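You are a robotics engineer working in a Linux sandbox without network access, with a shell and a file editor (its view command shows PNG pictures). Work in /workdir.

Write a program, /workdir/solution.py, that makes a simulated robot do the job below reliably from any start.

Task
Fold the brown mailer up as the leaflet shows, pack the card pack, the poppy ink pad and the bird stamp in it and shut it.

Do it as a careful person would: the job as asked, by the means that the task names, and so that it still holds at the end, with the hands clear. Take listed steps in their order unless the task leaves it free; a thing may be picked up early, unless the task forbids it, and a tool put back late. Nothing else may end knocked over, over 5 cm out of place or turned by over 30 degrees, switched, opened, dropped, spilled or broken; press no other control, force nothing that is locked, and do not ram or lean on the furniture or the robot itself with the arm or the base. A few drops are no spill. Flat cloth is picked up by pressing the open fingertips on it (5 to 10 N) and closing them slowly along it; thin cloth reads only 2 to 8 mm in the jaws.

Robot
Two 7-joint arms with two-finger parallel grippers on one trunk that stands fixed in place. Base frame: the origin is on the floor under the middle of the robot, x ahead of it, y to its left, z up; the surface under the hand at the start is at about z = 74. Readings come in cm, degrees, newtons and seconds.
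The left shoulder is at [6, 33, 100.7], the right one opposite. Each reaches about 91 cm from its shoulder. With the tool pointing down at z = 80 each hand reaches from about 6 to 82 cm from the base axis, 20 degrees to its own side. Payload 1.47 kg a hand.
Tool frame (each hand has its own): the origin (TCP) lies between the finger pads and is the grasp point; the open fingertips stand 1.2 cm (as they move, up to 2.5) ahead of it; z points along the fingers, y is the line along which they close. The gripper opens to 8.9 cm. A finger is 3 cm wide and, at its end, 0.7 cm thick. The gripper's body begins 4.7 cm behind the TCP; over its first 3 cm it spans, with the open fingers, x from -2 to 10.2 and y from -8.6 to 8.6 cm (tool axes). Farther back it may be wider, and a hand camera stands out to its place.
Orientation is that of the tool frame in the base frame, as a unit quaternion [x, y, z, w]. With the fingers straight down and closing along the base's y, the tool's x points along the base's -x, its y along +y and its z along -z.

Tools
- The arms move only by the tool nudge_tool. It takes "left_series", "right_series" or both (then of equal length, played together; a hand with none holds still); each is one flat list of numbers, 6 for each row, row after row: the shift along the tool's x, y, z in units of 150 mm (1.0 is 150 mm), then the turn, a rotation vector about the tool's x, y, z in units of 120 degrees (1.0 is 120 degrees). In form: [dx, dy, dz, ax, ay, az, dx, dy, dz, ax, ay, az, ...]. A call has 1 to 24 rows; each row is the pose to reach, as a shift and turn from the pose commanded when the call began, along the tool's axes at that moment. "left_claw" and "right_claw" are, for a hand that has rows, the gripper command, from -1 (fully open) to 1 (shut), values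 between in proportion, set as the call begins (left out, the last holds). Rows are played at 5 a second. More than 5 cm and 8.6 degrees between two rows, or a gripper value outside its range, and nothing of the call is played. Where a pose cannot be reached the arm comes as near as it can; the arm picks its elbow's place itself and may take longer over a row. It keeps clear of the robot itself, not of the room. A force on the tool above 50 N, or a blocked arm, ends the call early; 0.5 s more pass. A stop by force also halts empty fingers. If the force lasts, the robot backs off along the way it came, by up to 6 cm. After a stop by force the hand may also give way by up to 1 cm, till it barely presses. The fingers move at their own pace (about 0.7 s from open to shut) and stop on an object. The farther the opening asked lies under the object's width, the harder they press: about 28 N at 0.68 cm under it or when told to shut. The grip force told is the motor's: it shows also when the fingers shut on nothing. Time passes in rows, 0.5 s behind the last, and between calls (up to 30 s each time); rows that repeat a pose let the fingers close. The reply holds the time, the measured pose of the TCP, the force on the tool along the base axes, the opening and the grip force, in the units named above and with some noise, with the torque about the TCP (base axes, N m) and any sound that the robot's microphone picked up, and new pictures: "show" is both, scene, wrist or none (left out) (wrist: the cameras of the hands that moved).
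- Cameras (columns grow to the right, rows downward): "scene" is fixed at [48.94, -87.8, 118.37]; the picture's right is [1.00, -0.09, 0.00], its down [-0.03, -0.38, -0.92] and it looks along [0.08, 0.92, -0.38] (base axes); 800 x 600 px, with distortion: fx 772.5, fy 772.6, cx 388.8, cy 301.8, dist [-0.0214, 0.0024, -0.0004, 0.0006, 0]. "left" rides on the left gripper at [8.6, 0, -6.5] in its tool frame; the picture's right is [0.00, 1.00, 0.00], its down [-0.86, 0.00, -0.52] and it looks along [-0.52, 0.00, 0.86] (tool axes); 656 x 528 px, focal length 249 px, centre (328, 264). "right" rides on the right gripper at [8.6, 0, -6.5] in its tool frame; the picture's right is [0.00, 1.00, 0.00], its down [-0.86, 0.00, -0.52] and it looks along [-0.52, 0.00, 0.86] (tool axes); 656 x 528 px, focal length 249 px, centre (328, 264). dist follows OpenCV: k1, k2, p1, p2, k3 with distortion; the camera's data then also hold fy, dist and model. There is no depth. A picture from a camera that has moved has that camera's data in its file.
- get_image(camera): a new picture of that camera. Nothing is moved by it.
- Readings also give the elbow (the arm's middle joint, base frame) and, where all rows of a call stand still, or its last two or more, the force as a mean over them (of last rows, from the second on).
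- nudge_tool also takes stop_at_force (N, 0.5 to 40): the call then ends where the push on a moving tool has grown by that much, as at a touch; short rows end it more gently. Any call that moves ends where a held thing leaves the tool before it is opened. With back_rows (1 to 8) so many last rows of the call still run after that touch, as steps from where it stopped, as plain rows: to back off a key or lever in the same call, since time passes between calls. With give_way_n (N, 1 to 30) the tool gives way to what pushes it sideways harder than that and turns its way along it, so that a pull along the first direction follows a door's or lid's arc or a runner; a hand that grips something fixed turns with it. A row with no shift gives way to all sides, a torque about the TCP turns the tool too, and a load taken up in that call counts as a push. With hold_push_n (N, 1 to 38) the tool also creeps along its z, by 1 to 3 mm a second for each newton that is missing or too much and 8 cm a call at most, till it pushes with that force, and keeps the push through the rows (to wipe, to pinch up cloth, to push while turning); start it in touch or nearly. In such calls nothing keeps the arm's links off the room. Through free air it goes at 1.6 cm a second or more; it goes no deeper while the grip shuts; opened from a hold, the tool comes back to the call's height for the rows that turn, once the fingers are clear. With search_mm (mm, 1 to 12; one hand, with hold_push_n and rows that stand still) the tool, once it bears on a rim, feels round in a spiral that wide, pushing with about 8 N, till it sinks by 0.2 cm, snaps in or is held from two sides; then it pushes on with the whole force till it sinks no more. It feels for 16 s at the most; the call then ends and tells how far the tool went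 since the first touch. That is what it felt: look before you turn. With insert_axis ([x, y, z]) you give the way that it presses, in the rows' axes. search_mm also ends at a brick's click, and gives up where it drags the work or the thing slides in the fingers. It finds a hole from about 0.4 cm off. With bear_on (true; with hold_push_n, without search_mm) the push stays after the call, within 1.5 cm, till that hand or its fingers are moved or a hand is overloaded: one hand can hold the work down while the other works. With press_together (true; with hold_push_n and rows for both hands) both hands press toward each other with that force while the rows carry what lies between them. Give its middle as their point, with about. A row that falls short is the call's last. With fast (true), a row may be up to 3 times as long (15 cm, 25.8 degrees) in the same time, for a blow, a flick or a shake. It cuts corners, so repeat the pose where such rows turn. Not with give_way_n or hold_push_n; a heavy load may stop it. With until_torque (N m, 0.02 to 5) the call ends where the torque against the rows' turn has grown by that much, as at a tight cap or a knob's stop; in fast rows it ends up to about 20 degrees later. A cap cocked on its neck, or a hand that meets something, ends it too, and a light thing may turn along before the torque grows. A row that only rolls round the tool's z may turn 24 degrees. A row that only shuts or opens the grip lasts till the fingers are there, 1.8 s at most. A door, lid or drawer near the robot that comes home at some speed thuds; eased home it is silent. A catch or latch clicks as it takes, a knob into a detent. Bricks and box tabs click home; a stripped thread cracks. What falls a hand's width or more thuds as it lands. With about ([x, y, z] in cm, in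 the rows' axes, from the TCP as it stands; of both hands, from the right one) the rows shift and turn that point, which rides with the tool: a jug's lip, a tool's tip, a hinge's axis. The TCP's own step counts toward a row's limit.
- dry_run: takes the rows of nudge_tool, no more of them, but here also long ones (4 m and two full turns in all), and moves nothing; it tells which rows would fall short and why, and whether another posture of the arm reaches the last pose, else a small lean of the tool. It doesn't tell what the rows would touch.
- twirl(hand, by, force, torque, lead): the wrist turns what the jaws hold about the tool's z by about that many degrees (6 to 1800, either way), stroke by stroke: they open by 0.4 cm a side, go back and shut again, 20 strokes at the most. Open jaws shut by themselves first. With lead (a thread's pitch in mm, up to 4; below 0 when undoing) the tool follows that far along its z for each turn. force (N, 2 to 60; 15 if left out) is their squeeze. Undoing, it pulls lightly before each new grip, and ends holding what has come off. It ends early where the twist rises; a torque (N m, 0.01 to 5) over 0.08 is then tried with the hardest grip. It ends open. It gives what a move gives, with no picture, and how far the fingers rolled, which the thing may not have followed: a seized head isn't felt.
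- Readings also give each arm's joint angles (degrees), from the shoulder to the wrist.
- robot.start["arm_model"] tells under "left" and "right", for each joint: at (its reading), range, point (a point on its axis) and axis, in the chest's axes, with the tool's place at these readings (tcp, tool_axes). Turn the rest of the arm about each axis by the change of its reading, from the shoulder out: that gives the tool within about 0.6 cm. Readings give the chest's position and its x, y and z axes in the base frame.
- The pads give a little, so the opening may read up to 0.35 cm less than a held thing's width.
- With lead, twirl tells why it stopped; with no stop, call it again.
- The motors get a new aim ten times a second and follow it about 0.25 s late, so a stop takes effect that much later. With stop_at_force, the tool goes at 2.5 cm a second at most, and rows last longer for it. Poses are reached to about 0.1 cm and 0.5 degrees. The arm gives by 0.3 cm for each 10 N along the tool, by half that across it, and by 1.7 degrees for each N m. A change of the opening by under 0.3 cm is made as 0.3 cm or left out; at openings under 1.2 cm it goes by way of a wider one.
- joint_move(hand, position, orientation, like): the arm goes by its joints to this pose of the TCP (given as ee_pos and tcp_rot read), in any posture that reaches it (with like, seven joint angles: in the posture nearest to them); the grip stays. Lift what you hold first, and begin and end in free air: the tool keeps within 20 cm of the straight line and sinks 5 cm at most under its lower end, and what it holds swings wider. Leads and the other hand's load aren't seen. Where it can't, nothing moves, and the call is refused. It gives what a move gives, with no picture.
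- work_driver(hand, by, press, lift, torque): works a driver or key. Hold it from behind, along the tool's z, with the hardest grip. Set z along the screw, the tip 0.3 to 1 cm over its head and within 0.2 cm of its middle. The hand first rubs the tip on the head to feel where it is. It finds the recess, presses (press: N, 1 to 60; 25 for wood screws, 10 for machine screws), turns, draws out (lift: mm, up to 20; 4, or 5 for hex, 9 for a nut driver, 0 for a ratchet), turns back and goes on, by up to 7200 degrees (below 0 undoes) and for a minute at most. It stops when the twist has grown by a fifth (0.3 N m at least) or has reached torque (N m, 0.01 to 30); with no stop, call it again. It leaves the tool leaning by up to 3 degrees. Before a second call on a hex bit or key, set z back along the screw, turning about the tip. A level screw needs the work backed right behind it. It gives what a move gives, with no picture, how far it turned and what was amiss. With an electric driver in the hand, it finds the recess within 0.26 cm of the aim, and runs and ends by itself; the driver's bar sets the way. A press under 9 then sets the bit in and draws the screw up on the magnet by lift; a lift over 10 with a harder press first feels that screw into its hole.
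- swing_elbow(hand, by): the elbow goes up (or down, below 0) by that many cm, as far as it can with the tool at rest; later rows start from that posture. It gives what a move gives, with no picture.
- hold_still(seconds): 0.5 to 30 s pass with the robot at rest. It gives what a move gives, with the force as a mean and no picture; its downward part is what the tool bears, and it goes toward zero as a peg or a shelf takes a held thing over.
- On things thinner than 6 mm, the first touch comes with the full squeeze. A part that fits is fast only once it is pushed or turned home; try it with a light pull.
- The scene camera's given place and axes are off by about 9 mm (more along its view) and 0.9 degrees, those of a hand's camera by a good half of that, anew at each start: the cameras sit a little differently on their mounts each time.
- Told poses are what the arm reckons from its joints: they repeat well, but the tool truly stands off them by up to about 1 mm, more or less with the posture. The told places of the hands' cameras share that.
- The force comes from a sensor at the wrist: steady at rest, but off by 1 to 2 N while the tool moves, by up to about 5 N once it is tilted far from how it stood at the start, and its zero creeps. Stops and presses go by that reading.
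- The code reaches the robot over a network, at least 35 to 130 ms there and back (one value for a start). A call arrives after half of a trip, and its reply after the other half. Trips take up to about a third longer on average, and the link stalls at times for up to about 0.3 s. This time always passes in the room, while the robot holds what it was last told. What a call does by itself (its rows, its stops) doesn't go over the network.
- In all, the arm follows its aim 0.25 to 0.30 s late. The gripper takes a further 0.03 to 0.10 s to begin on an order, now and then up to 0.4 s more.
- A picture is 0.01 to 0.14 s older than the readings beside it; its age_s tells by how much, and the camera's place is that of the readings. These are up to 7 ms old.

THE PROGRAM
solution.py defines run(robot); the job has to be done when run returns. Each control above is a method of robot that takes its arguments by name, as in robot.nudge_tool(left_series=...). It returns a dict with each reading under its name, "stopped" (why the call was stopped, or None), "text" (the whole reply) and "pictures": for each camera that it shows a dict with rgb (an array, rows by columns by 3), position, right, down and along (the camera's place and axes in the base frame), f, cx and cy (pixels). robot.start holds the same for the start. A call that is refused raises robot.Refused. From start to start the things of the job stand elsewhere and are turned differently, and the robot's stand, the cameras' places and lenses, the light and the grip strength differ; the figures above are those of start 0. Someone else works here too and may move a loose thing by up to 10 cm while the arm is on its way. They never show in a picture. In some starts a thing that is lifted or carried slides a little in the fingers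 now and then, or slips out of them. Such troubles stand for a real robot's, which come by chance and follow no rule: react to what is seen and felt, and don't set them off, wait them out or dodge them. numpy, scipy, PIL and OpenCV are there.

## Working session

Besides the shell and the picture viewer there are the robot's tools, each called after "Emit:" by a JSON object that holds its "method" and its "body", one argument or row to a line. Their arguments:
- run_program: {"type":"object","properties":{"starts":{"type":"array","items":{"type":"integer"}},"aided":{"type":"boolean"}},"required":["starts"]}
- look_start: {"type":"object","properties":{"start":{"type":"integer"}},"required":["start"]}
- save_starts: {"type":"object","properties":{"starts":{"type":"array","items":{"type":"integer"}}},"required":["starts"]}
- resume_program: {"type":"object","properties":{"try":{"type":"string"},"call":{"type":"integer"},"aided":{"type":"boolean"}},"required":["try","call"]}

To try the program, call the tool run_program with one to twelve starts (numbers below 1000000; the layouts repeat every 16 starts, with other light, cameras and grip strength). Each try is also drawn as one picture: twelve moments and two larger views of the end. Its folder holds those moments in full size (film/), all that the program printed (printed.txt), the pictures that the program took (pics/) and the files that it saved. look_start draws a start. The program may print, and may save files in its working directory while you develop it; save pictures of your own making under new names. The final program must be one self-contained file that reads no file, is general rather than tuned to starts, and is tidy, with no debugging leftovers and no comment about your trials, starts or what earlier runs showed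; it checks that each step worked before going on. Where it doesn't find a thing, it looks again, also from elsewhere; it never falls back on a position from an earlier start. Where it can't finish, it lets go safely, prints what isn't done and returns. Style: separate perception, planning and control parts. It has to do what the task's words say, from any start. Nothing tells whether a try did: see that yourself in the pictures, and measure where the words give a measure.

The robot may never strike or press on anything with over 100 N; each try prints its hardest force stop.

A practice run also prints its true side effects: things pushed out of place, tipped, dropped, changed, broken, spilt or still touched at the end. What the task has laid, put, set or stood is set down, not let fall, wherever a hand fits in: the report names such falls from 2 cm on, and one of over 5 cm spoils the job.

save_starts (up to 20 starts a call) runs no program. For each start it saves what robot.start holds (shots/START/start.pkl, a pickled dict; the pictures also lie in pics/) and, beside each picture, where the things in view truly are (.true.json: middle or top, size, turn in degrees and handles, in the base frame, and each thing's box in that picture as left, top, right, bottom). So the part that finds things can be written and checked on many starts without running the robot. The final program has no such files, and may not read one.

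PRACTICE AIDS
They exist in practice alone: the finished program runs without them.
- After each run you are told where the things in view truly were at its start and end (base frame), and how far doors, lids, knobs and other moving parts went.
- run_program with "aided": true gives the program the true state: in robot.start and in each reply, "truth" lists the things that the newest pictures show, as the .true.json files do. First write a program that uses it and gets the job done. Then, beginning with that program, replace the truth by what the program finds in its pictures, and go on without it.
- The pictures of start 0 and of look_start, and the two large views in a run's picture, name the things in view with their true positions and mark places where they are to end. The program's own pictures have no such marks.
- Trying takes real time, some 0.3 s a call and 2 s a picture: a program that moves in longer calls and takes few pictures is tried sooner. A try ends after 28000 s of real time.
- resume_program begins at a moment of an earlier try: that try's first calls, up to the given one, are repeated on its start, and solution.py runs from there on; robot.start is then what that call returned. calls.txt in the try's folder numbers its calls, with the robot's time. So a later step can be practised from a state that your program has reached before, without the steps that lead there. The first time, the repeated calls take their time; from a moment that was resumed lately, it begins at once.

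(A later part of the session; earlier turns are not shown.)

```bash
cd /workdir && cat src/d_plan.py src/b_ctl.py
```

```text
# ======================================================================
# Planning: poses of the hands, mostly in the axes of the mailer (box)
# ======================================================================

POSTURES = {"left": (76, -54, -86, 110, -29, 75, -90), "right": (0, 20, 20, 115, 15, 52, -80)}
GOODS_POSTURE = (8, 0, 0, 125, 0, 30, 5)
TUCK_POSTURE = (18, 25, 6, 101, 77, 58, 67)
SEARCH_SPOTS = ((54, 15), (54, 15), (58, 28), (52, 4))
WRIST_LENGTH = 24.7
WRIST_REACH = 71.3


def blend(value, knots, table):
    return np.array([np.interp(value, knots, column) for column in np.transpose(table)])


def pressing(pose, newtons):
    return pose.pushing(-UP * newtons)


def survey_poses(x, y):
    """Pairs of poses that show the table round this spot from four sides and heights."""
    spot = Frame(x, y, -90)
    looks = (((15, 0, 22), (30, 0), 90), ((15, -2, 18), (25, -15), 175), ((13, -5, 20), (14, 0), 10),
             ((16, 3, 7), (40, 0), 90))
    return [{hand: spot.hand(hand, (side * tip[0], *tip[1:]), (side * lean[0], lean[1]), spin)
             for hand, side in SIDE.items()} for tip, lean, spin in looks]


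def watch_pose(box, hand, along=-1):
    """Beside the mailer and clear of it, with the camera toward it."""
    return box.hand(hand, (SIDE[hand] * 23, along, 14), (SIDE[hand] * 45, 0), 90)


def wide_watch_poses(box):
    """Pairs of poses high beside the mailer, however it is turned and folded."""
    spot = Frame(*np.clip(box.origin[:2], (44, 8), (57, 28)), -90)
    return [{hand: spot.hand(hand, (side * across, along, height), (side * lean, 0), spin) for hand, side in SIDE.items()}
            for across, along, height, lean, spin in ((22, -2, 25, 35, 90), (21, -6, 23, 30, 130), (24, -1, 19, 42, 90))]


def folding_place(bench):
    """Square to the table's edge, with the front wall standing out over it."""
    return Frame(*bench.point(bench.local((bench.origin[0], 25.5, TABLE))[0], 7.6, 0)[:2], bench.yaw)


def packing_place(bench):
    return Frame(*bench.point(bench.local((bench.origin[0], 15, TABLE))[0], 10.5, 0)[:2], bench.yaw)


def drag_pose(bench, box, hand, height):
    """A fingertip on or over one of the flat outer walls."""
    side = SIDE[hand]
    return bench.touch(hand, bench.local(box.point(side * 13.5, 0, height)) - (side * 1.4, 0, 0), (side * 25, 0), 90)


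def way_between(start, goal):
    """The shift from one frame to the other, and the turn as the way of a flat outer wall."""
    return np.append((goal.origin - start.origin)[:2], np.radians(13.5 * ((goal.yaw - start.yaw + 180) % 360 - 180)))


def drag_frames(box, goal, gain):
    """Where the fingers go to take the blank to the goal; they slip, so they go farther by the gain."""
    way = way_between(box, goal)
    way *= min(gain, 1.2 + 3.5 / np.linalg.norm(way))
    shift, turn = np.append(way[:2], 0), np.clip(1.15 * np.degrees(way[2] / 13.5), -50, 50)
    count = int(max(1.3 * np.linalg.norm(shift) + 0.24 * abs(turn), 3) / 1.5) + 1
    return [Frame(*(box.origin + shift * min(1, 1.3 * share))[:2], box.yaw + turn * share)
            for share in np.linspace(0, 1, count + 1)[1:]]


def overhang_pose(box, height):
    return box.touch("left", (0, -12.3, height), opening=8.9)


def see_saw_depth(box, bench):
    """The height to which the overhang is pressed so that the lid rises."""
    lever = 10.8 - bench.local(box.origin)[1]
    return 0.15 - 0.45 * lever


def under_lid_pose(box, across, height=4.2):
    return box.hand("right", (across, 19.5, height), (70, -3), 90)


def beside_lid_path(box, angle):
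    """Takes the right fingers round the wing and in behind a lid that stands at over this angle."""
    return [box.hand("right", (26, 12, 16), (55, 5), 90), behind_lid_pose(box, angle, 22), behind_lid_pose(box, angle)]


def floor_hold_pose(box, height):
    return box.touch("left", (-1, -1.3, height), opening=8.9)


def wall_hold_pose(box, spot, height):
    """The left fingers on or over this spot of the flat left outer wall."""
    return box.touch("left", (*spot, height), (-52, 0), 90, 6)


def behind_lid_pose(box, angle, across=9.5):
    """The right fingers behind the lid, with the back wall at this angle."""
    radius, gap = 14.5, 1.5 * abs(cos(angle)) + 0.7 * sin(angle) + CARD / 2
    lean = blend(angle, (24, 60, 90, 140), ((71, -3), (74, 12), (66, 20), (52, 12)))
    return box.hand("right", (across, HALF_DEPTH + radius * cos(angle) + gap * sin(angle),
                              CARD / 2 + radius * sin(angle) - gap * cos(angle)), lean, 90)


def front_wall_pose(box, angle, gap=0.0):
    """The right fingers against the outside of the front wall at this angle."""
    lean, spin = (25, -38), 180
    broad, _, fingers = box.hand("right", (0, 0, 0), lean, spin).axes.T @ box.axes
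    radial, outside = np.array([0, -cos(angle), sin(angle)]), np.array([0, -sin(angle), -cos(angle)])
    spot = (0, -HALF_DEPTH - gap, CARD / 2) + (WALL * radial + 1.8 * fingers if angle < 50 else 5.5 * radial)
    spot[0] = -6
    pose = box.hand("right", spot + CARD / 2 * outside - 1.5 * broad, lean, spin)
    return pose.pushing(-box.vector(*outside) * 3.5 * min(1, angle / 15))


def front_wall_approach(box):
    return [box.hand("right", (28, -2, 20), (20, 0), 130), box.hand("right", (16, -15, 14), (5, -25), 180)]


def pinch_pose(box, hand, across=4.5, height=3.8, along=-HALF_DEPTH):
    return box.hand(hand, (SIDE[hand] * across, along, height), (SIDE[hand] * 35, 0), 90)


def pinch_approach(box, hand):
    return [pinch_pose(box, hand, 14, 16, -7), pinch_pose(box, hand, 8.5, 9.5, -6.7)]


def ear_paths(box, hand, end):
    """Poses that reach, fold and leave an ear at the back (end 1) or the front (end -1)."""
    def pose(across, along):
        return box.hand(hand, (SIDE[hand] * across, end * along, 2.8), (SIDE[hand] * 60, 0), 90 - 10 * end)

    arc = [pose(EAR_HINGE + 0.4 + 4 * cos(angle) + CARD / 2 * sin(angle),
                HALF_DEPTH + 1.5 - 4 * sin(angle) + CARD / 2 * cos(angle)) for angle in range(0, 76, 15)]
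    return ([pose(18, 9.8), pose(13.6, 9.6)], arc + [pose(10, 3), pose(8.7, 2.6), pose(7.3, 2.6), pose(6, 2.9)],
            [pose(12, 2.4), pose(18, 2.4)])


def ear_approach(box, hand):
    return box.hand(hand, (SIDE[hand] * 22, 8, 9), (SIDE[hand] * 55, 0), 80)


def ear_hold_pose(box, height, across=-EAR_HINGE):
    """The left fingers astride both left ears."""
    return box.hand("left", (across, -0.1, height))


class SideWall:
    """Poses for raising a side wall and rolling it over the ears."""

    def __init__(self, box, hand):
        self.box, self.hand, self.side = box, hand, SIDE[hand]

    def pose(self, across, height, lean, spin=0, opening=0.0):
        return self.box.hand(self.hand, (self.side * across, -0.5, height), (self.side * lean, -3), spin, opening)

    def finger(self, which, across, height, lean, opening, spin=0):
        """Puts the inner (-1) or the outer (1) of the open fingers at this place."""
        half = which * opening / 2
        return self.pose(across - half * cos(lean), height + half * sin(lean), lean, spin, opening)

    def behind(self, angle, radius, gap, lean, spin):
        return self.pose(HALF_LENGTH + radius * cos(angle) + gap * sin(angle),
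                         CARD / 2 + radius * sin(angle) - gap * cos(angle), lean, spin)

    def over(self, angle, radius, lean, spin=0, force=5):
        """Shut fingers against the wall's upper part, folded over by this angle."""
        gap = CARD / 2 + 0.7 * abs(sin(90 - angle - lean))
        pose = self.pose(HALF_LENGTH - radius * sin(angle) + gap * cos(angle),
                         7.46 + radius * cos(angle) + gap * sin(angle), lean, spin)
        return pose.pushing(self.box.vector(-self.side * cos(angle), 0, -sin(angle)) * force)

    def tipping(self, holder, pivot, degrees):
        """The other hand's pose that lifts this side of the mailer off the table."""
        return holder.turned(self.box.point(-self.side * pivot, 0, 0), self.box.vector(0, -self.side, 0), degrees)

    def beside_path(self):
        return [self.pose(24, 11, 58, 90), self.pose(28.5, 8, 58, 90), self.pose(28, 3, 58, 90)]

    def raising_path(self):
        return [self.behind(25, 12.5, 1.5, 58, 90), self.behind(40, 12.3, 1.5, 54, 80), self.behind(55, 11.5, 1.4, 46, 60),
                self.behind(70, 10.3, 1.2, 36, 35), self.over(0, 2.1, 30, 15, force=0)]

    def creasing_path(self):
        return [self.over(20, 2.1, 29, 10), self.over(45, 2.1, 26, 5), self.over(70, 2.3, 16), self.over(90, 2.6, 5),
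                self.over(108, 2.8, 0)]

    def leaving_path(self):
        return [self.over(60, 3, 10, force=0), self.pose(11, 12, 20, 10), self.pose(17, 12, 25, 15)]

    def gathering_path(self):
        start = self.finger(-1, 15.5, 12, 26, 6, 15)
        return [start, start, self.finger(-1, 11, 11, 26, 6, 10), self.finger(-1, 7, 9.8, 24, 6)]

    def rolling_path(self):
        return [self.finger(1, 10.6, 6.2, 18, 6), self.finger(1, 10.3, 5.5, 15, 6), self.finger(1, 10.2, 3, 15, 6)]

    def closing_moves(self):
        """(opening, poses) that bring the inner wall home between the fingers."""
        return [(4.4, [self.finger(1, 10.2, 2.4, 4, 4.4)]), (3.3, [self.finger(1, 10.5, 1.9, -8, 3.3)]),
                (0, [self.pose(across, 1.6, -8, 0, opening) for across, opening in ((9.3, 2), (9.6, 1.5), (9.7, 1.5))]),
                (0, [self.astride(1.6)] * 3)]

    def astride(self, height):
        """The fingers on both sides of the rolled wall; at a height of 0.6 the palm lies on its top."""
        return self.pose(9.5, height, 0)

    def parting_path(self):
        return [self.astride(10), self.box.hand(self.hand, (self.side * 16, -2, 16), (self.side * 15, 0), 30)]


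def goods_search_poses():
    return [Frame(x, y, -90).hand("right", (0, 0, 20), (0, -25), 180) for x, y in ((49, -25), (60, -24), (42, -16), (46, -42))]


class Grasp:
    """A way for the right hand to hold one of the goods by two opposite sides. The
    wrist leans toward the camera's side and slants toward one finger."""

    def __init__(self, thing, width, spin, lean, slant):
        self.thing, self.width, self.spin, self.lean, self.slant = thing, width, spin, lean, slant

    def taking(self, height):
        frame = Frame(*self.thing.origin[:2], -90 - self.spin, self.thing.origin[2])
        return frame.touch("right", (0, -0.8 * sin(self.lean), height), (self.slant, -self.lean), 0, self.width)

    def carrying(self, box, spot):
        """Holds the thing level with its foot at this spot, the camera toward the box's front."""
        lean = max(self.lean, 0)
        return box.touch("right", np.add(spot, (0, -0.8 * sin(lean), 0.3)), (0, -lean), 0, self.width)


def plan_grasp(thing, size, shoulder, box):
    """The most upright grasp that the right arm reaches with its camera clear of the box, or None."""
    ahead, aside, _ = thing.origin - shoulder
    least_spin = 18 - np.degrees(np.arctan2(aside, ahead))
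    choices = []
    for width, yaw, extra in ((size[1], thing.yaw, 0), (size[0], thing.yaw + 90, 12)):
        first = (-yaw - least_spin) % 180 + least_spin
        for spin, lean, slant in product((first, first + 180), range(-10, 26, 5), range(-9, 10, 3)):
            grasp = Grasp(thing, width, spin, lean, slant)
            pose = grasp.taking(0.3)
            spare = WRIST_REACH - np.linalg.norm(pose.place - WRIST_LENGTH * pose.axes[:, 2] - shoulder)
            across, along, _ = box.local(pose.place + pose.axes @ (10, 0, -8))
            crowding = max(0, min(20 - across, 13 - abs(along - 1)))
            if spare > 0 and width < 7.5 and -45 < spin < 300:
                cost = (extra + max(lean, -2 * lean) + 2 * abs(slant) + spin / 30 + 10 * max(0, 1.5 - spare)
                        + 20 * crowding)
                choices.append((cost, grasp))
    return min(choices, key=lambda choice: choice[0])[1] if choices else None


def lies_within(box, thing):
    across, along, _ = np.abs(box.local(thing.origin))
    return across < HALF_LENGTH - 2 and along < HALF_DEPTH - 1.5


def carrying_path(box, grasp):
    """Low over the table and wide of the lid's wing to the box, then over its wall to above its middle."""
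    lifted = grasp.taking(4.5)
    wide = lifted.shifted(box.vector(max(0, 31 - box.local(lifted.place)[0]), 0, 0))
    spots = ((28, -2, 5), (17, -2, 5), (16, -2, 10.5), (10, -2, 10.5), (0, 0.3, 10.5))
    return [lifted, wide, *[grasp.carrying(box, spot) for spot in spots]]


def leaving_box_path(box):
    return [box.hand("right", spot) for spot in ((10, -2, 11.5), (20, -2, 16))]


def tuck_pose(box, angle, back_wall):
    """The right fingers pinching the tuck flap from the side, with the flap at this angle."""
    hinge, axis = WALL + TUCK_HINGE - LID_HINGE + 0.23, box.vector(1, 0, 0)
    pose = box.hand("right", (6, HALF_DEPTH, hinge + 4), (65, 0), 270)
    return (pose.turned(box.point(0, HALF_DEPTH, hinge), axis, angle)
            .turned(box.point(0, HALF_DEPTH, CARD / 2), axis, back_wall - 90))


def tuck_approach(box):
    return [box.hand("right", (22, -2, 24), (30, 0), 130), box.hand("right", (22, 4, 30), (60, 0), 250)]


def wing_pose(box, hand, angle, gap=0.0, force=3):
    """Shut fingers against the back of a lid wing at this angle."""
    side = SIDE[hand]
    radial, back = np.array([side * cos(angle), -sin(angle), 0]), np.array([side * sin(angle), cos(angle), 0])
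    lean_out, lean_back, spin = blend(angle, (0, 60, 110, 160), ((66, 12, 80), (68, 5, 86), (68, -8, 96), (62, -28, 112)))
    lean = (side * lean_out, lean_back)
    broad, thick, _ = np.abs(box.vector(*back) @ box.hand(hand, (0, 0, 0), lean, spin).axes)
    spot = (side * WING_HINGE, 7.0, 12.9) + 4.8 * radial + (CARD / 2 + gap + 1.5 * broad + 0.7 * thick) * back
    return box.hand(hand, spot, lean, spin).pushing(-box.vector(*back) * force)


def top_hold_pose(box, height):
    """The right fingertips on or over the outer edge of the right wall's top, clear of the wing."""
    return box.hand("right", (10.65, -1, 7.42 + height), (18, 0), 270, 5)


def top_hold_approach(box):
    return [box.hand("right", (21, -2, 16), (30, 0), 180), box.hand("right", (16, -1, 13), (22, 0), 270),
            top_hold_pose(box, 3)]


class Lid:
    """Poses of the left hand astride the ridge between lid and tuck flap.
    Spots are (Y, Z) in the mailer's axes."""

    HINGE = np.array([6.2, 7.48])
    OPENING = 7.0

    def __init__(self, box):
        self.box = box

    def on_lid(self, angle, radius, gap=CARD / 2):
        return self.HINGE + radius * np.array([-sin(angle), cos(angle)]) + gap * np.array([cos(angle), sin(angle)])

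    def on_flap(self, angle, flap, radius):
        return self.on_lid(angle, TUCK_HINGE - LID_HINGE, 0) + self.on_lid(angle + flap, radius) - self.HINGE

    def by_rear_finger(self, spot, lean, opening):
        return self.box.hand("left", (0, *(spot - opening / 2 * np.array([cos(lean), -sin(lean)]))), (0, lean), 270, opening)

    def by_front_finger(self, spot, angle):
        """The front finger at the spot and the rear one on the lid at this angle."""
        start, radial = self.on_lid(angle, 0), np.array([-sin(angle), cos(angle)])
        offset = np.array(spot) - start
        rear = start + radial * (offset @ radial - np.sqrt(self.OPENING ** 2 - offset @ offset + (offset @ radial) ** 2))
        return self.by_rear_finger(rear, -np.degrees(np.arctan2(rear[1] - spot[1], rear[0] - spot[0])), self.OPENING)

    def astride(self, angle, gap=CARD / 2, opening=8.9):
        """The rear finger behind the lid at this angle and the front one beyond and above the flap."""
        return self.by_rear_finger(self.on_lid(angle, 9.4, gap), 15 + angle / 3, opening)

    def steering_path(self):
        """Brings the flap's edge in behind the front wall as the lid comes down."""
        spots = ((self.on_flap(40, 72, 4.4), 40), (self.on_flap(45, 92, 5), 45), (self.on_flap(50, 105, 5.75), 50),
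                 ((-5.05, 8.7), 53), ((-4.95, 8.5), 56), ((-4.95, 8.4), 60), ((-5.5, 8.4), 66), ((-5.9, 8.45), 71),
                 ((-6.2, 8.5), 76), ((-6.35, 8.55), 81), ((-6.5, 8.6), 86))
        return [self.by_front_finger(spot, angle) for spot, angle in spots]

    def shut(self):
        return self.by_front_finger((-6.5, 8.6), 90)


# ======================================================================
# Control
# ======================================================================

class Trouble(Exception):
    """A step did not go as planned."""


def lean_and_heading(hand, axes):
    """Splits a tool's orientation into a lean from upright and a heading that
    runs on without a jump over the wrist's range."""
    across = np.cross(-UP, axes[:, 2])
    size = np.linalg.norm(across)
    lean = across / size * np.arctan2(size, -axes[2, 2]) if size > 1e-9 else np.zeros(3)
    level = Rotation.from_rotvec(-lean).as_matrix() @ axes @ TOOL_DOWN.T
    heading = -SIDE[hand] * np.degrees(np.arctan2(level[1, 0], level[0, 0]))
    return lean, -SIDE[hand] * ((heading + 50) % 360 - 50)


def rows_through(hand, start, poses, step, swing=8.0):
    """Rows from start through the poses, no longer than step cm and swing degrees."""
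    rows = []
    for goal in poses:
        lean0, heading0 = lean_and_heading(hand, start.axes)
        lean1, heading1 = lean_and_heading(hand, goal.axes)
        turn = np.hypot(np.degrees(np.linalg.norm(lean1 - lean0)), heading1 - heading0)
        count = max(1, int(np.ceil(max(np.linalg.norm(goal.place - start.place) / step, turn / swing))))
        while True:
            leg = [Pose(start.place + (goal.place - start.place) * share,
                        Rotation.from_rotvec(lean0 + (lean1 - lean0) * share).as_matrix()
                        @ turn_about(UP, heading0 + (heading1 - heading0) * share) @ TOOL_DOWN)
                   for share in np.linspace(0, 1, count + 1)]
            if max(angle_between(a.axes, b.axes) for a, b in zip(leg, leg[1:])) <= swing + 0.3:
                break
            count += 1
        rows += leg[1:]
        start = goal
    return rows


class Arms:
    """Moves the two hands through poses given in the base frame."""

    def __init__(self, robot):
        self.robot = robot
        self.reply = robot.start
        self.aim = {hand: self.pose(hand) for hand in HANDS}
        self.clicks = 0

    def pose(self, hand):
        return Pose(self.reply[f"{hand}_ee_pos"], Rotation.from_quat(self.reply[f"{hand}_tcp_rot"]).as_matrix())

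    def force(self, hand):
        return np.array(self.reply[f"{hand}_ft_force"], float)

    def opening(self, hand):
        return self.reply[f"{hand}_width"]

    def squeezes(self, hand):
        return self.opening(hand) > 0.15 and self.reply[f"{hand}_grasp_force"] > 5

    def picture(self, camera):
        return self.call("get_image", camera=camera)["pictures"][camera]

    def call(self, name, **arguments):
        try:
            reply = getattr(self.robot, name)(**arguments)
        except self.robot.Refused as refusal:
            raise Trouble(f"the robot refused {name}: {refusal}") from refusal
        self.reply = {**self.reply, **reply}
        self.clicks += sum(line.count("click") for line in reply["text"].splitlines() if line.startswith("heard"))
        return reply

    def wait(self, seconds):
        self.call("hold_still", seconds=seconds)

    def move(self, paths, step=4.5, openings=None, **options):
        """Takes each hand in paths through its poses. True if a force stop that
        was asked for ended the move; any other early end raises Trouble."""
        rows = {hand: rows_through(hand, self.aim[hand], poses, step) for hand, poses in paths.items()}
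        for hand, opening in (openings or {}).items():
            options[f"{hand}_claw"] = float(np.clip(1 - 2 * opening / 8.9, -1, 1))
        while any(rows.values()):
            count = min(24, max(len(left_over) for left_over in rows.values()))
            batch = {hand: (left_over + [(left_over or [self.aim[hand]])[-1]] * count)[:count]
                     for hand, left_over in rows.items()}
            series = {f"{hand}_series": self.series(hand, poses) for hand, poses in batch.items()}
            reply = self.call("nudge_tool", **series, **options)
            short = [f"{key}: {reply[key]}" for key in reply if key.endswith("the arm can")]
            stopped = reply["stopped"] or ""
            if not stopped and not short:
                self.aim.update({hand: poses[-1] for hand, poses in batch.items()})
                rows = {hand: left_over[count:] for hand, left_over in rows.items()}
                continue
            wanted, self.aim = self.aim, {hand: self.pose(hand) for hand in HANDS}
            if "as much as was asked" in stopped:
                return True
            if "held thing" not in stopped:
                raise Trouble(stopped or short[0])
            done = int(stopped.split("row ")[1].split()[0])
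            wanted.update({hand: poses[done - 1] for hand, poses in batch.items()})
            rows = {hand: rows_through(hand, self.aim[hand], [wanted[hand]], step) + rows.get(hand, [])[done:]
                    for hand in HANDS}
        return False

    def series(self, hand, poses):
        start = self.aim[hand]
        numbers = []
        for pose in poses:
            numbers += list(start.axes.T @ (pose.place - start.place) / 15)
            numbers += list(np.degrees(Rotation.from_matrix(start.axes.T @ pose.axes).as_rotvec()) / 120)
        return [float(number) for number in numbers]

    def go(self, hand, *poses, opening=None, **options):
        return self.move({hand: poses}, openings=None if opening is None else {hand: opening}, **options)

    def grip(self, hand, opening, rows=3):
        self.go(hand, *[self.aim[hand]] * rows, opening=opening)
        return self.opening(hand)

    def push_down(self, hand, depth, most):
        """Pushes the hand down until it has truly sunk by depth or bears the most newtons."""
        start = self.pose(hand).place[2]
        for _ in range(8):
            missing = depth - (start - self.pose(hand).place[2])
            if missing < 0.04 or self.force(hand)[2] > most:
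                break
            self.go(hand, self.aim[hand].raised(-min(missing, 0.4)))
        self.go(hand, self.aim[hand].raised(self.pose(hand).place[2] - self.aim[hand].place[2] - 0.15))

    def take_posture(self, hand, joints, pose=None):
        """Brings the arm near this posture, with the tool at the pose or where it is."""
        pose = pose or self.aim[hand]
        self.call("joint_move", hand=hand, position=[float(v) for v in pose.place], like=[float(v) for v in joints],
                  orientation=[float(v) for v in Rotation.from_matrix(pose.axes).as_quat()])
        self.aim[hand] = self.pose(hand)
```

```bash
cd /workdir && sed -n 1,300p src/e_job.py
```

```text
# ======================================================================
# The job
# ======================================================================

TRIES = 3


def require(condition, otherwise):
    if not condition:
        raise Trouble(otherwise)


def apart(first, second):
    """Distance in cm and turn in degrees between two frames on the table."""
    return np.linalg.norm(first.origin[:2] - second.origin[:2]), abs((first.yaw - second.yaw + 180) % 360 - 180)


class Job:
    """The steps of the job, each with its checks. A step can be begun again with free hands."""

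    def __init__(self, robot):
        self.arms = Arms(robot)
        self.shoulder = np.add(robot.start["chest position"], robot.start["arm_model"]["right"]["point"][0])
        self.mounts = {hand: np.zeros(6) for hand in HANDS}
        self.holding = dict.fromkeys(HANDS)
        self.mailer = None
        self.bench = None
        self.place = None
        self.stack_height = CARD

    @property
    def box(self):
        return self.mailer.frame

    def angle(self, hinge):
        return self.mailer.angles[hinge]

    def steps(self):
        """What is to be done, how, and the hinges that a failed attempt leaves in doubt."""
        def side(hand):
            return [f"{hand} {name}" for name in ("outer wall", "wall top", "inner wall")]

        def ears(hand):
            return [f"{hand} back ear", f"{hand} front ear"]

        walls = ["back wall", "front wall"]
        return [("find the mailer", self.survey, []),
                ("fold the back wall", self.fold_back_wall, walls[:1]),
                ("fold the front wall", self.fold_front_wall, walls),
                *[(f"fold the {hand} ears", partial(self.fold_ears, hand), walls + ears(hand)) for hand in ("right", "left")],
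                ("fold the right side", self.fold_right_side, walls + side("right")),
                ("fold the left side", self.fold_left_side, side("left")),
                ("bring the box within reach", self.slide_box, []),
                *[(f"pack the {name}", partial(self.pack, name), []) for name in GOODS],
                ("fold the tuck flap", self.fold_tuck_flap, ["tuck flap"]),
                *[(f"fold the {hand} wing", partial(self.fold_wing, hand), [f"{hand} lid wing"]) for hand in ("right", "left")],
                ("shut the lid", self.shut_lid, ["lid", "tuck flap"])]

    def attempt(self, step, hinges):
        """Does a step; after trouble it lets go, looks where things are and begins the step again."""
        for tries_left in reversed(range(TRIES)):
            try:
                if tries_left < TRIES - 1 and self.bench:
                    self.look_around(hinges)
                return step()
            except Trouble:
                self.let_go()
                if not tries_left:
                    raise

    # ---- looking

    def views(self, hands=HANDS):
        self.arms.wait(0.5)
        pictures = {hand: self.arms.picture(hand) for hand in hands}
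        state = {hand: (self.arms.pose(hand), self.arms.opening(hand)) for hand in HANDS}
        return [View(hand, picture, self.mounts[hand], state) for hand, picture in pictures.items()]

    def expect(self, angles):
        self.mailer = self.mailer.folded(angles)

    def look(self, worked=None, doubt=10, hands=HANDS):
        """Finds the mailer anew. worked: the angles expected of the hinges just worked."""
        self.expect(worked or {})
        found = track_mailer(self.views(hands), self.mailer, dict.fromkeys(worked or {}, doubt))
        require(found, "the mailer is not to be seen where it should be")
        for hand in HANDS:
            if self.holding[hand] == "front wall":
                off_wall = found.frame.local(self.arms.pose(hand).place)[1] + HALF_DEPTH
                found = found.moved(*found.frame.vector(0, off_wall, 0)[:2])
        self.mailer = found
        return found.frame

    def look_around(self, hinges):
        """Finds the mailer from several sides when little is known of these hinges."""
        views = []
        for poses in wide_watch_poses(self.box):
            self.arms.move({hand: [pose] for hand, pose in poses.items()})
            views += self.views()
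        found = refind_mailer(views, self.mailer, hinges)
        require(found, "the mailer is lost from view")
        self.mailer = found
        self.arms.move({hand: [watch_pose(self.box, hand)] for hand in HANDS})

    def survey(self):
        """Finds the flat blank and the table's edge, and the cameras' true mounts with them."""
        arms = self.arms
        for hand, pose in survey_poses(*SEARCH_SPOTS[0])[0].items():
            arms.take_posture(hand, POSTURES[hand], pose)
        for spot in SEARCH_SPOTS:
            self.mounts = {hand: np.zeros(6) for hand in HANDS}
            arms.move({hand: [pose] for hand, pose in survey_poses(*spot)[0].items()}, openings=dict.fromkeys(HANDS, 0))
            views = self.views()
            mailer = search_place(views, Mailer(Frame(*spot, -90)), 22, 180)
            for poses in survey_poses(*np.clip(mailer.frame.origin[:2], (50, 12), (56, 24)))[1:]:
                arms.move({hand: [pose] for hand, pose in poses.items()})
                views += self.views()
            mailer = fit_mailer(views, mailer, {}, (20, 14, 10, 7, 5, 4, 3, 3), calibrate=True)
            if all(agreement(views[k:k + 2], mailer) > 0.8 for k in range(0, len(views), 2)):
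                self.mailer, self.bench = mailer, find_table_edge(views, mailer)
                if self.bench:
                    self.place = folding_place(self.bench)
                    return
        raise Trouble("the flat mailer was not found")

    # ---- holding and letting go

    def hold_flat_wall(self, *spot):
        """The left hand presses this spot of the flat left wall on the table."""
        arms, box = self.arms, self.box
        if self.holding["left"] != "flat wall":
            arms.go("left", wall_hold_pose(box, spot, 5), opening=6)
        else:
            arms.go("left", arms.pose("left").raised(0.8))
        self.holding["left"] = "flat wall"
        arms.go("left", wall_hold_pose(box, spot, 1))
        arms.go("left", pressing(wall_hold_pose(box, spot, CARD), 20), step=1)

    def slide_to_place(self, hand):
        """The hand that holds the mailer slides it to where it is being worked on."""
        box, goal, held = self.box, self.place, self.arms.aim[hand]
        self.arms.go(hand, Pose(goal.point(*box.local(held.place)), goal.axes @ box.axes.T @ held.axes), step=2)
        self.mailer = Mailer(goal, self.mailer.angles)

    def hold_front_wall(self, hand):
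        """This hand pinches the front wall and keeps the mailer in its place; the other one is free."""
        arms = self.arms
        if self.holding[hand] == "front wall":
            return
        for either in HANDS:
            self.release(either)
        box = self.look({"front wall": min(self.angle("front wall"), 85)}, 4)
        arms.go(hand, *pinch_approach(box, hand), pinch_pose(box, hand, along=-6.3), opening=4)
        self.holding[hand] = "front wall"
        require(arms.grip(hand, 0, 4) > 0.15, "the fingers missed the front wall")
        arms.go(hand, pinch_pose(box, hand))
        self.slide_to_place(hand)
        arms.go(hand, pressing(arms.aim[hand], 4))
        self.expect({"front wall": 90})

    def hold_right_wall(self):
        arms, wall = self.arms, SideWall(self.box, "right")
        if self.holding["right"] != "side wall":
            arms.go("right", *wall.parting_path()[::-1], wall.astride(1.6), opening=3)
            self.holding["right"] = "side wall"
            require(arms.grip("right", 0, 4) > 0.7, "the fingers missed the right wall")
            arms.go("right", pressing(wall.astride(1.6), 4))

    def release(self, hand):
        """Lets go of the mailer and takes the hand beside it."""
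        arms, box, held = self.arms, self.box, self.holding[hand]
        if not held:
            return
        self.holding[hand] = None
        if held == "flat wall":
            way_out = [arms.pose(hand).raised(0.5), arms.pose(hand).backed(8)]
        elif held == "wall top":
            way_out = top_hold_approach(box)[::-1]
        elif held == "front wall":
            arms.grip(hand, 4)
            way_out = pinch_approach(box, hand)[::-1]
        else:
            arms.grip(hand, 3)
            way_out = [arms.pose(hand).raised(8.5), SideWall(box, hand).parting_path()[-1]]
        arms.go(hand, *way_out, watch_pose(box, hand))

    def let_go(self):
        """Frees both hands from wherever they are, the working one first, as far as that can be done."""
        arms = self.arms
        for hand in sorted(HANDS, key=lambda hand: self.holding[hand] is not None):
            with suppress(Trouble):
                if self.holding[hand] in GOODS:
                    self.set_down(arms.pose(hand).raised(TABLE - arms.pose(hand).tip()[2]))
                elif self.holding[hand]:
                    self.release(hand)
                    continue
                if arms.squeezes(hand):
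                    arms.grip(hand, arms.opening(hand) + 2)
                back = arms.pose(hand).backed(8)
                arms.go(hand, back, back.raised(max(0, TABLE + 22 - back.tip()[2])))
        for hand in HANDS if self.mailer else ():
            with suppress(Trouble):
                arms.go(hand, wide_watch_poses(self.box)[0][hand])
                arms.take_posture(hand, POSTURES[hand])

    # ---- front and back walls

    def place_blank(self):
        """Slides the blank under two fingertips to the table's edge."""
        arms, goal, gain, dragged = self.arms, self.place, 1.2, None

        def on(box, height, force=0):
            return {hand: [pressing(drag_pose(self.bench, box, hand, height), force)] for hand in HANDS}

        for _ in range(12):
            expected = self.box
            arms.move(on(expected, 9), openings=dict.fromkeys(HANDS, 0))
            box = self.look()
            off_across, off_edge, _ = np.abs(goal.local(box.origin))
            if off_across < 1.2 and off_edge < 0.6 and apart(box, goal)[1] < 3:
                return
            if dragged:
                way = way_between(dragged, goal)
                gain = np.clip(gain * (way @ way) / max(way_between(dragged, box) @ way, 0.1), 1.1, gain + 0.8)
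            dragged = None
            if apart(box, expected)[0] > 5:
                continue
            arms.move(on(box, 1.5))
            arms.move(on(box, CARD, 8), step=0.7)
            dragged, frames = box, drag_frames(box, goal, gain)
            arms.move({hand: [on(frame, CARD, 8)[hand][0] for frame in frames] for hand in HANDS})
            arms.move(on(frames[-1], 1.5))
            self.mailer = Mailer(goal, self.mailer.angles)
        raise Trouble("the blank would not slide to the table's edge")

    def lift_lid(self):
        """Rocks the blank over the table's edge so that a finger gets under the lid, and raises that."""
        arms, box = self.arms, self.box
        arms.move({"left": [overhang_pose(box, 8), overhang_pose(box, 1.2)],
                   "right": [under_lid_pose(box, 20, 11), under_lid_pose(box, 19, 5)]}, openings={"left": 8.9})
        arms.go("left", overhang_pose(box, see_saw_depth(box, self.bench)), step=0.4)
        arms.go("right", under_lid_pose(box, 18), under_lid_pose(box, 10.5), step=2)
        arms.go("left", overhang_pose(box, 1.5), step=0.6)
        arms.go("left", overhang_pose(box, 6), floor_hold_pose(box, 8), floor_hold_pose(box, 4))
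        arms.go("left", pressing(floor_hold_pose(box, CARD), 24), step=1)
        box = self.look({"back wall": 20, "right lid wing": 15})
        require(self.angle("back wall") > 8, "the finger did not get under the lid")
        arms.go("right", *[behind_lid_pose(box, angle) for angle in (*range(24, 97, 6), *range(88, 39, -6))])
        arms.go("left", floor_hold_pose(box, CARD), floor_hold_pose(box, 4), box.touch("left", (-10, -2, 7), (-15, 0), 70, 6))
        self.look({"back wall": 45, "right lid wing": 8}, 6)

    def fold_back_wall(self):
        arms = self.arms
        if self.angle("back wall") < 30:
            self.place_blank()
            self.lift_lid()
        else:
            arms.go("right", *beside_lid_path(self.box, self.angle("back wall") - 10), opening=0)
        self.hold_flat_wall(-15.7, -2)
        box = self.look({"back wall": self.angle("back wall")})
        arms.go("right", *[behind_lid_pose(box, angle) for angle in np.linspace(50, 143, 15)])
        arms.wait(10)
        arms.go("right", *[behind_lid_pose(box, angle) for angle in np.linspace(143, 62, 10)])
        arms.go("right", arms.aim["right"].backed(12), watch_pose(box, "right"))
        self.look({"back wall": 75})
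        require(62 < self.angle("back wall") < 92, "the back wall does not stand upright")

    def fold_front_wall(self):
        arms, box = self.arms, self.box
        start = front_wall_pose(box, 0, 2.7)
        self.hold_flat_wall(-15, 2.1)
        arms.go("right", *front_wall_approach(box), start.raised(7), start, opening=0)
        arms.go("right", *[front_wall_pose(box, angle) for angle in (*np.linspace(0, 56, 12), *np.linspace(63, 142, 11))])
        arms.wait(10)
        self.mark("held")
        arms.go("right", *[front_wall_pose(box, angle) for angle in np.linspace(138, 60, 8)])
        arms.go("right", arms.aim["right"].backed(5), *front_wall_approach(box)[::-1], watch_pose(box, "right"))
        arms.take_posture("right", POSTURES["right"])
        self.release("left")
        self.look({"front wall": 82})
        require(self.angle("front wall") > 72, "the front wall does not stay up")

    # ---- ears

    def fold_ears(self, hand):
        arms = self.arms
        self.hold_front_wall(OTHER[hand])
        arms.go(hand, ear_approach(self.box, hand), opening=0)
        box = self.look()
        for end in (1, -1):
            reach, push, leave = ear_paths(box, hand, end)
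            arms.go(hand, *reach, *push)
            arms.wait(3)
            arms.go(hand, *leave)
        arms.go(hand, watch_pose(box, hand))
        ears = (f"{hand} back ear", f"{hand} front ear")
        self.look(dict.fromkeys(ears, 80))
        require(min(map(self.angle, ears)) > 60, f"a {hand} ear does not stay folded")
```

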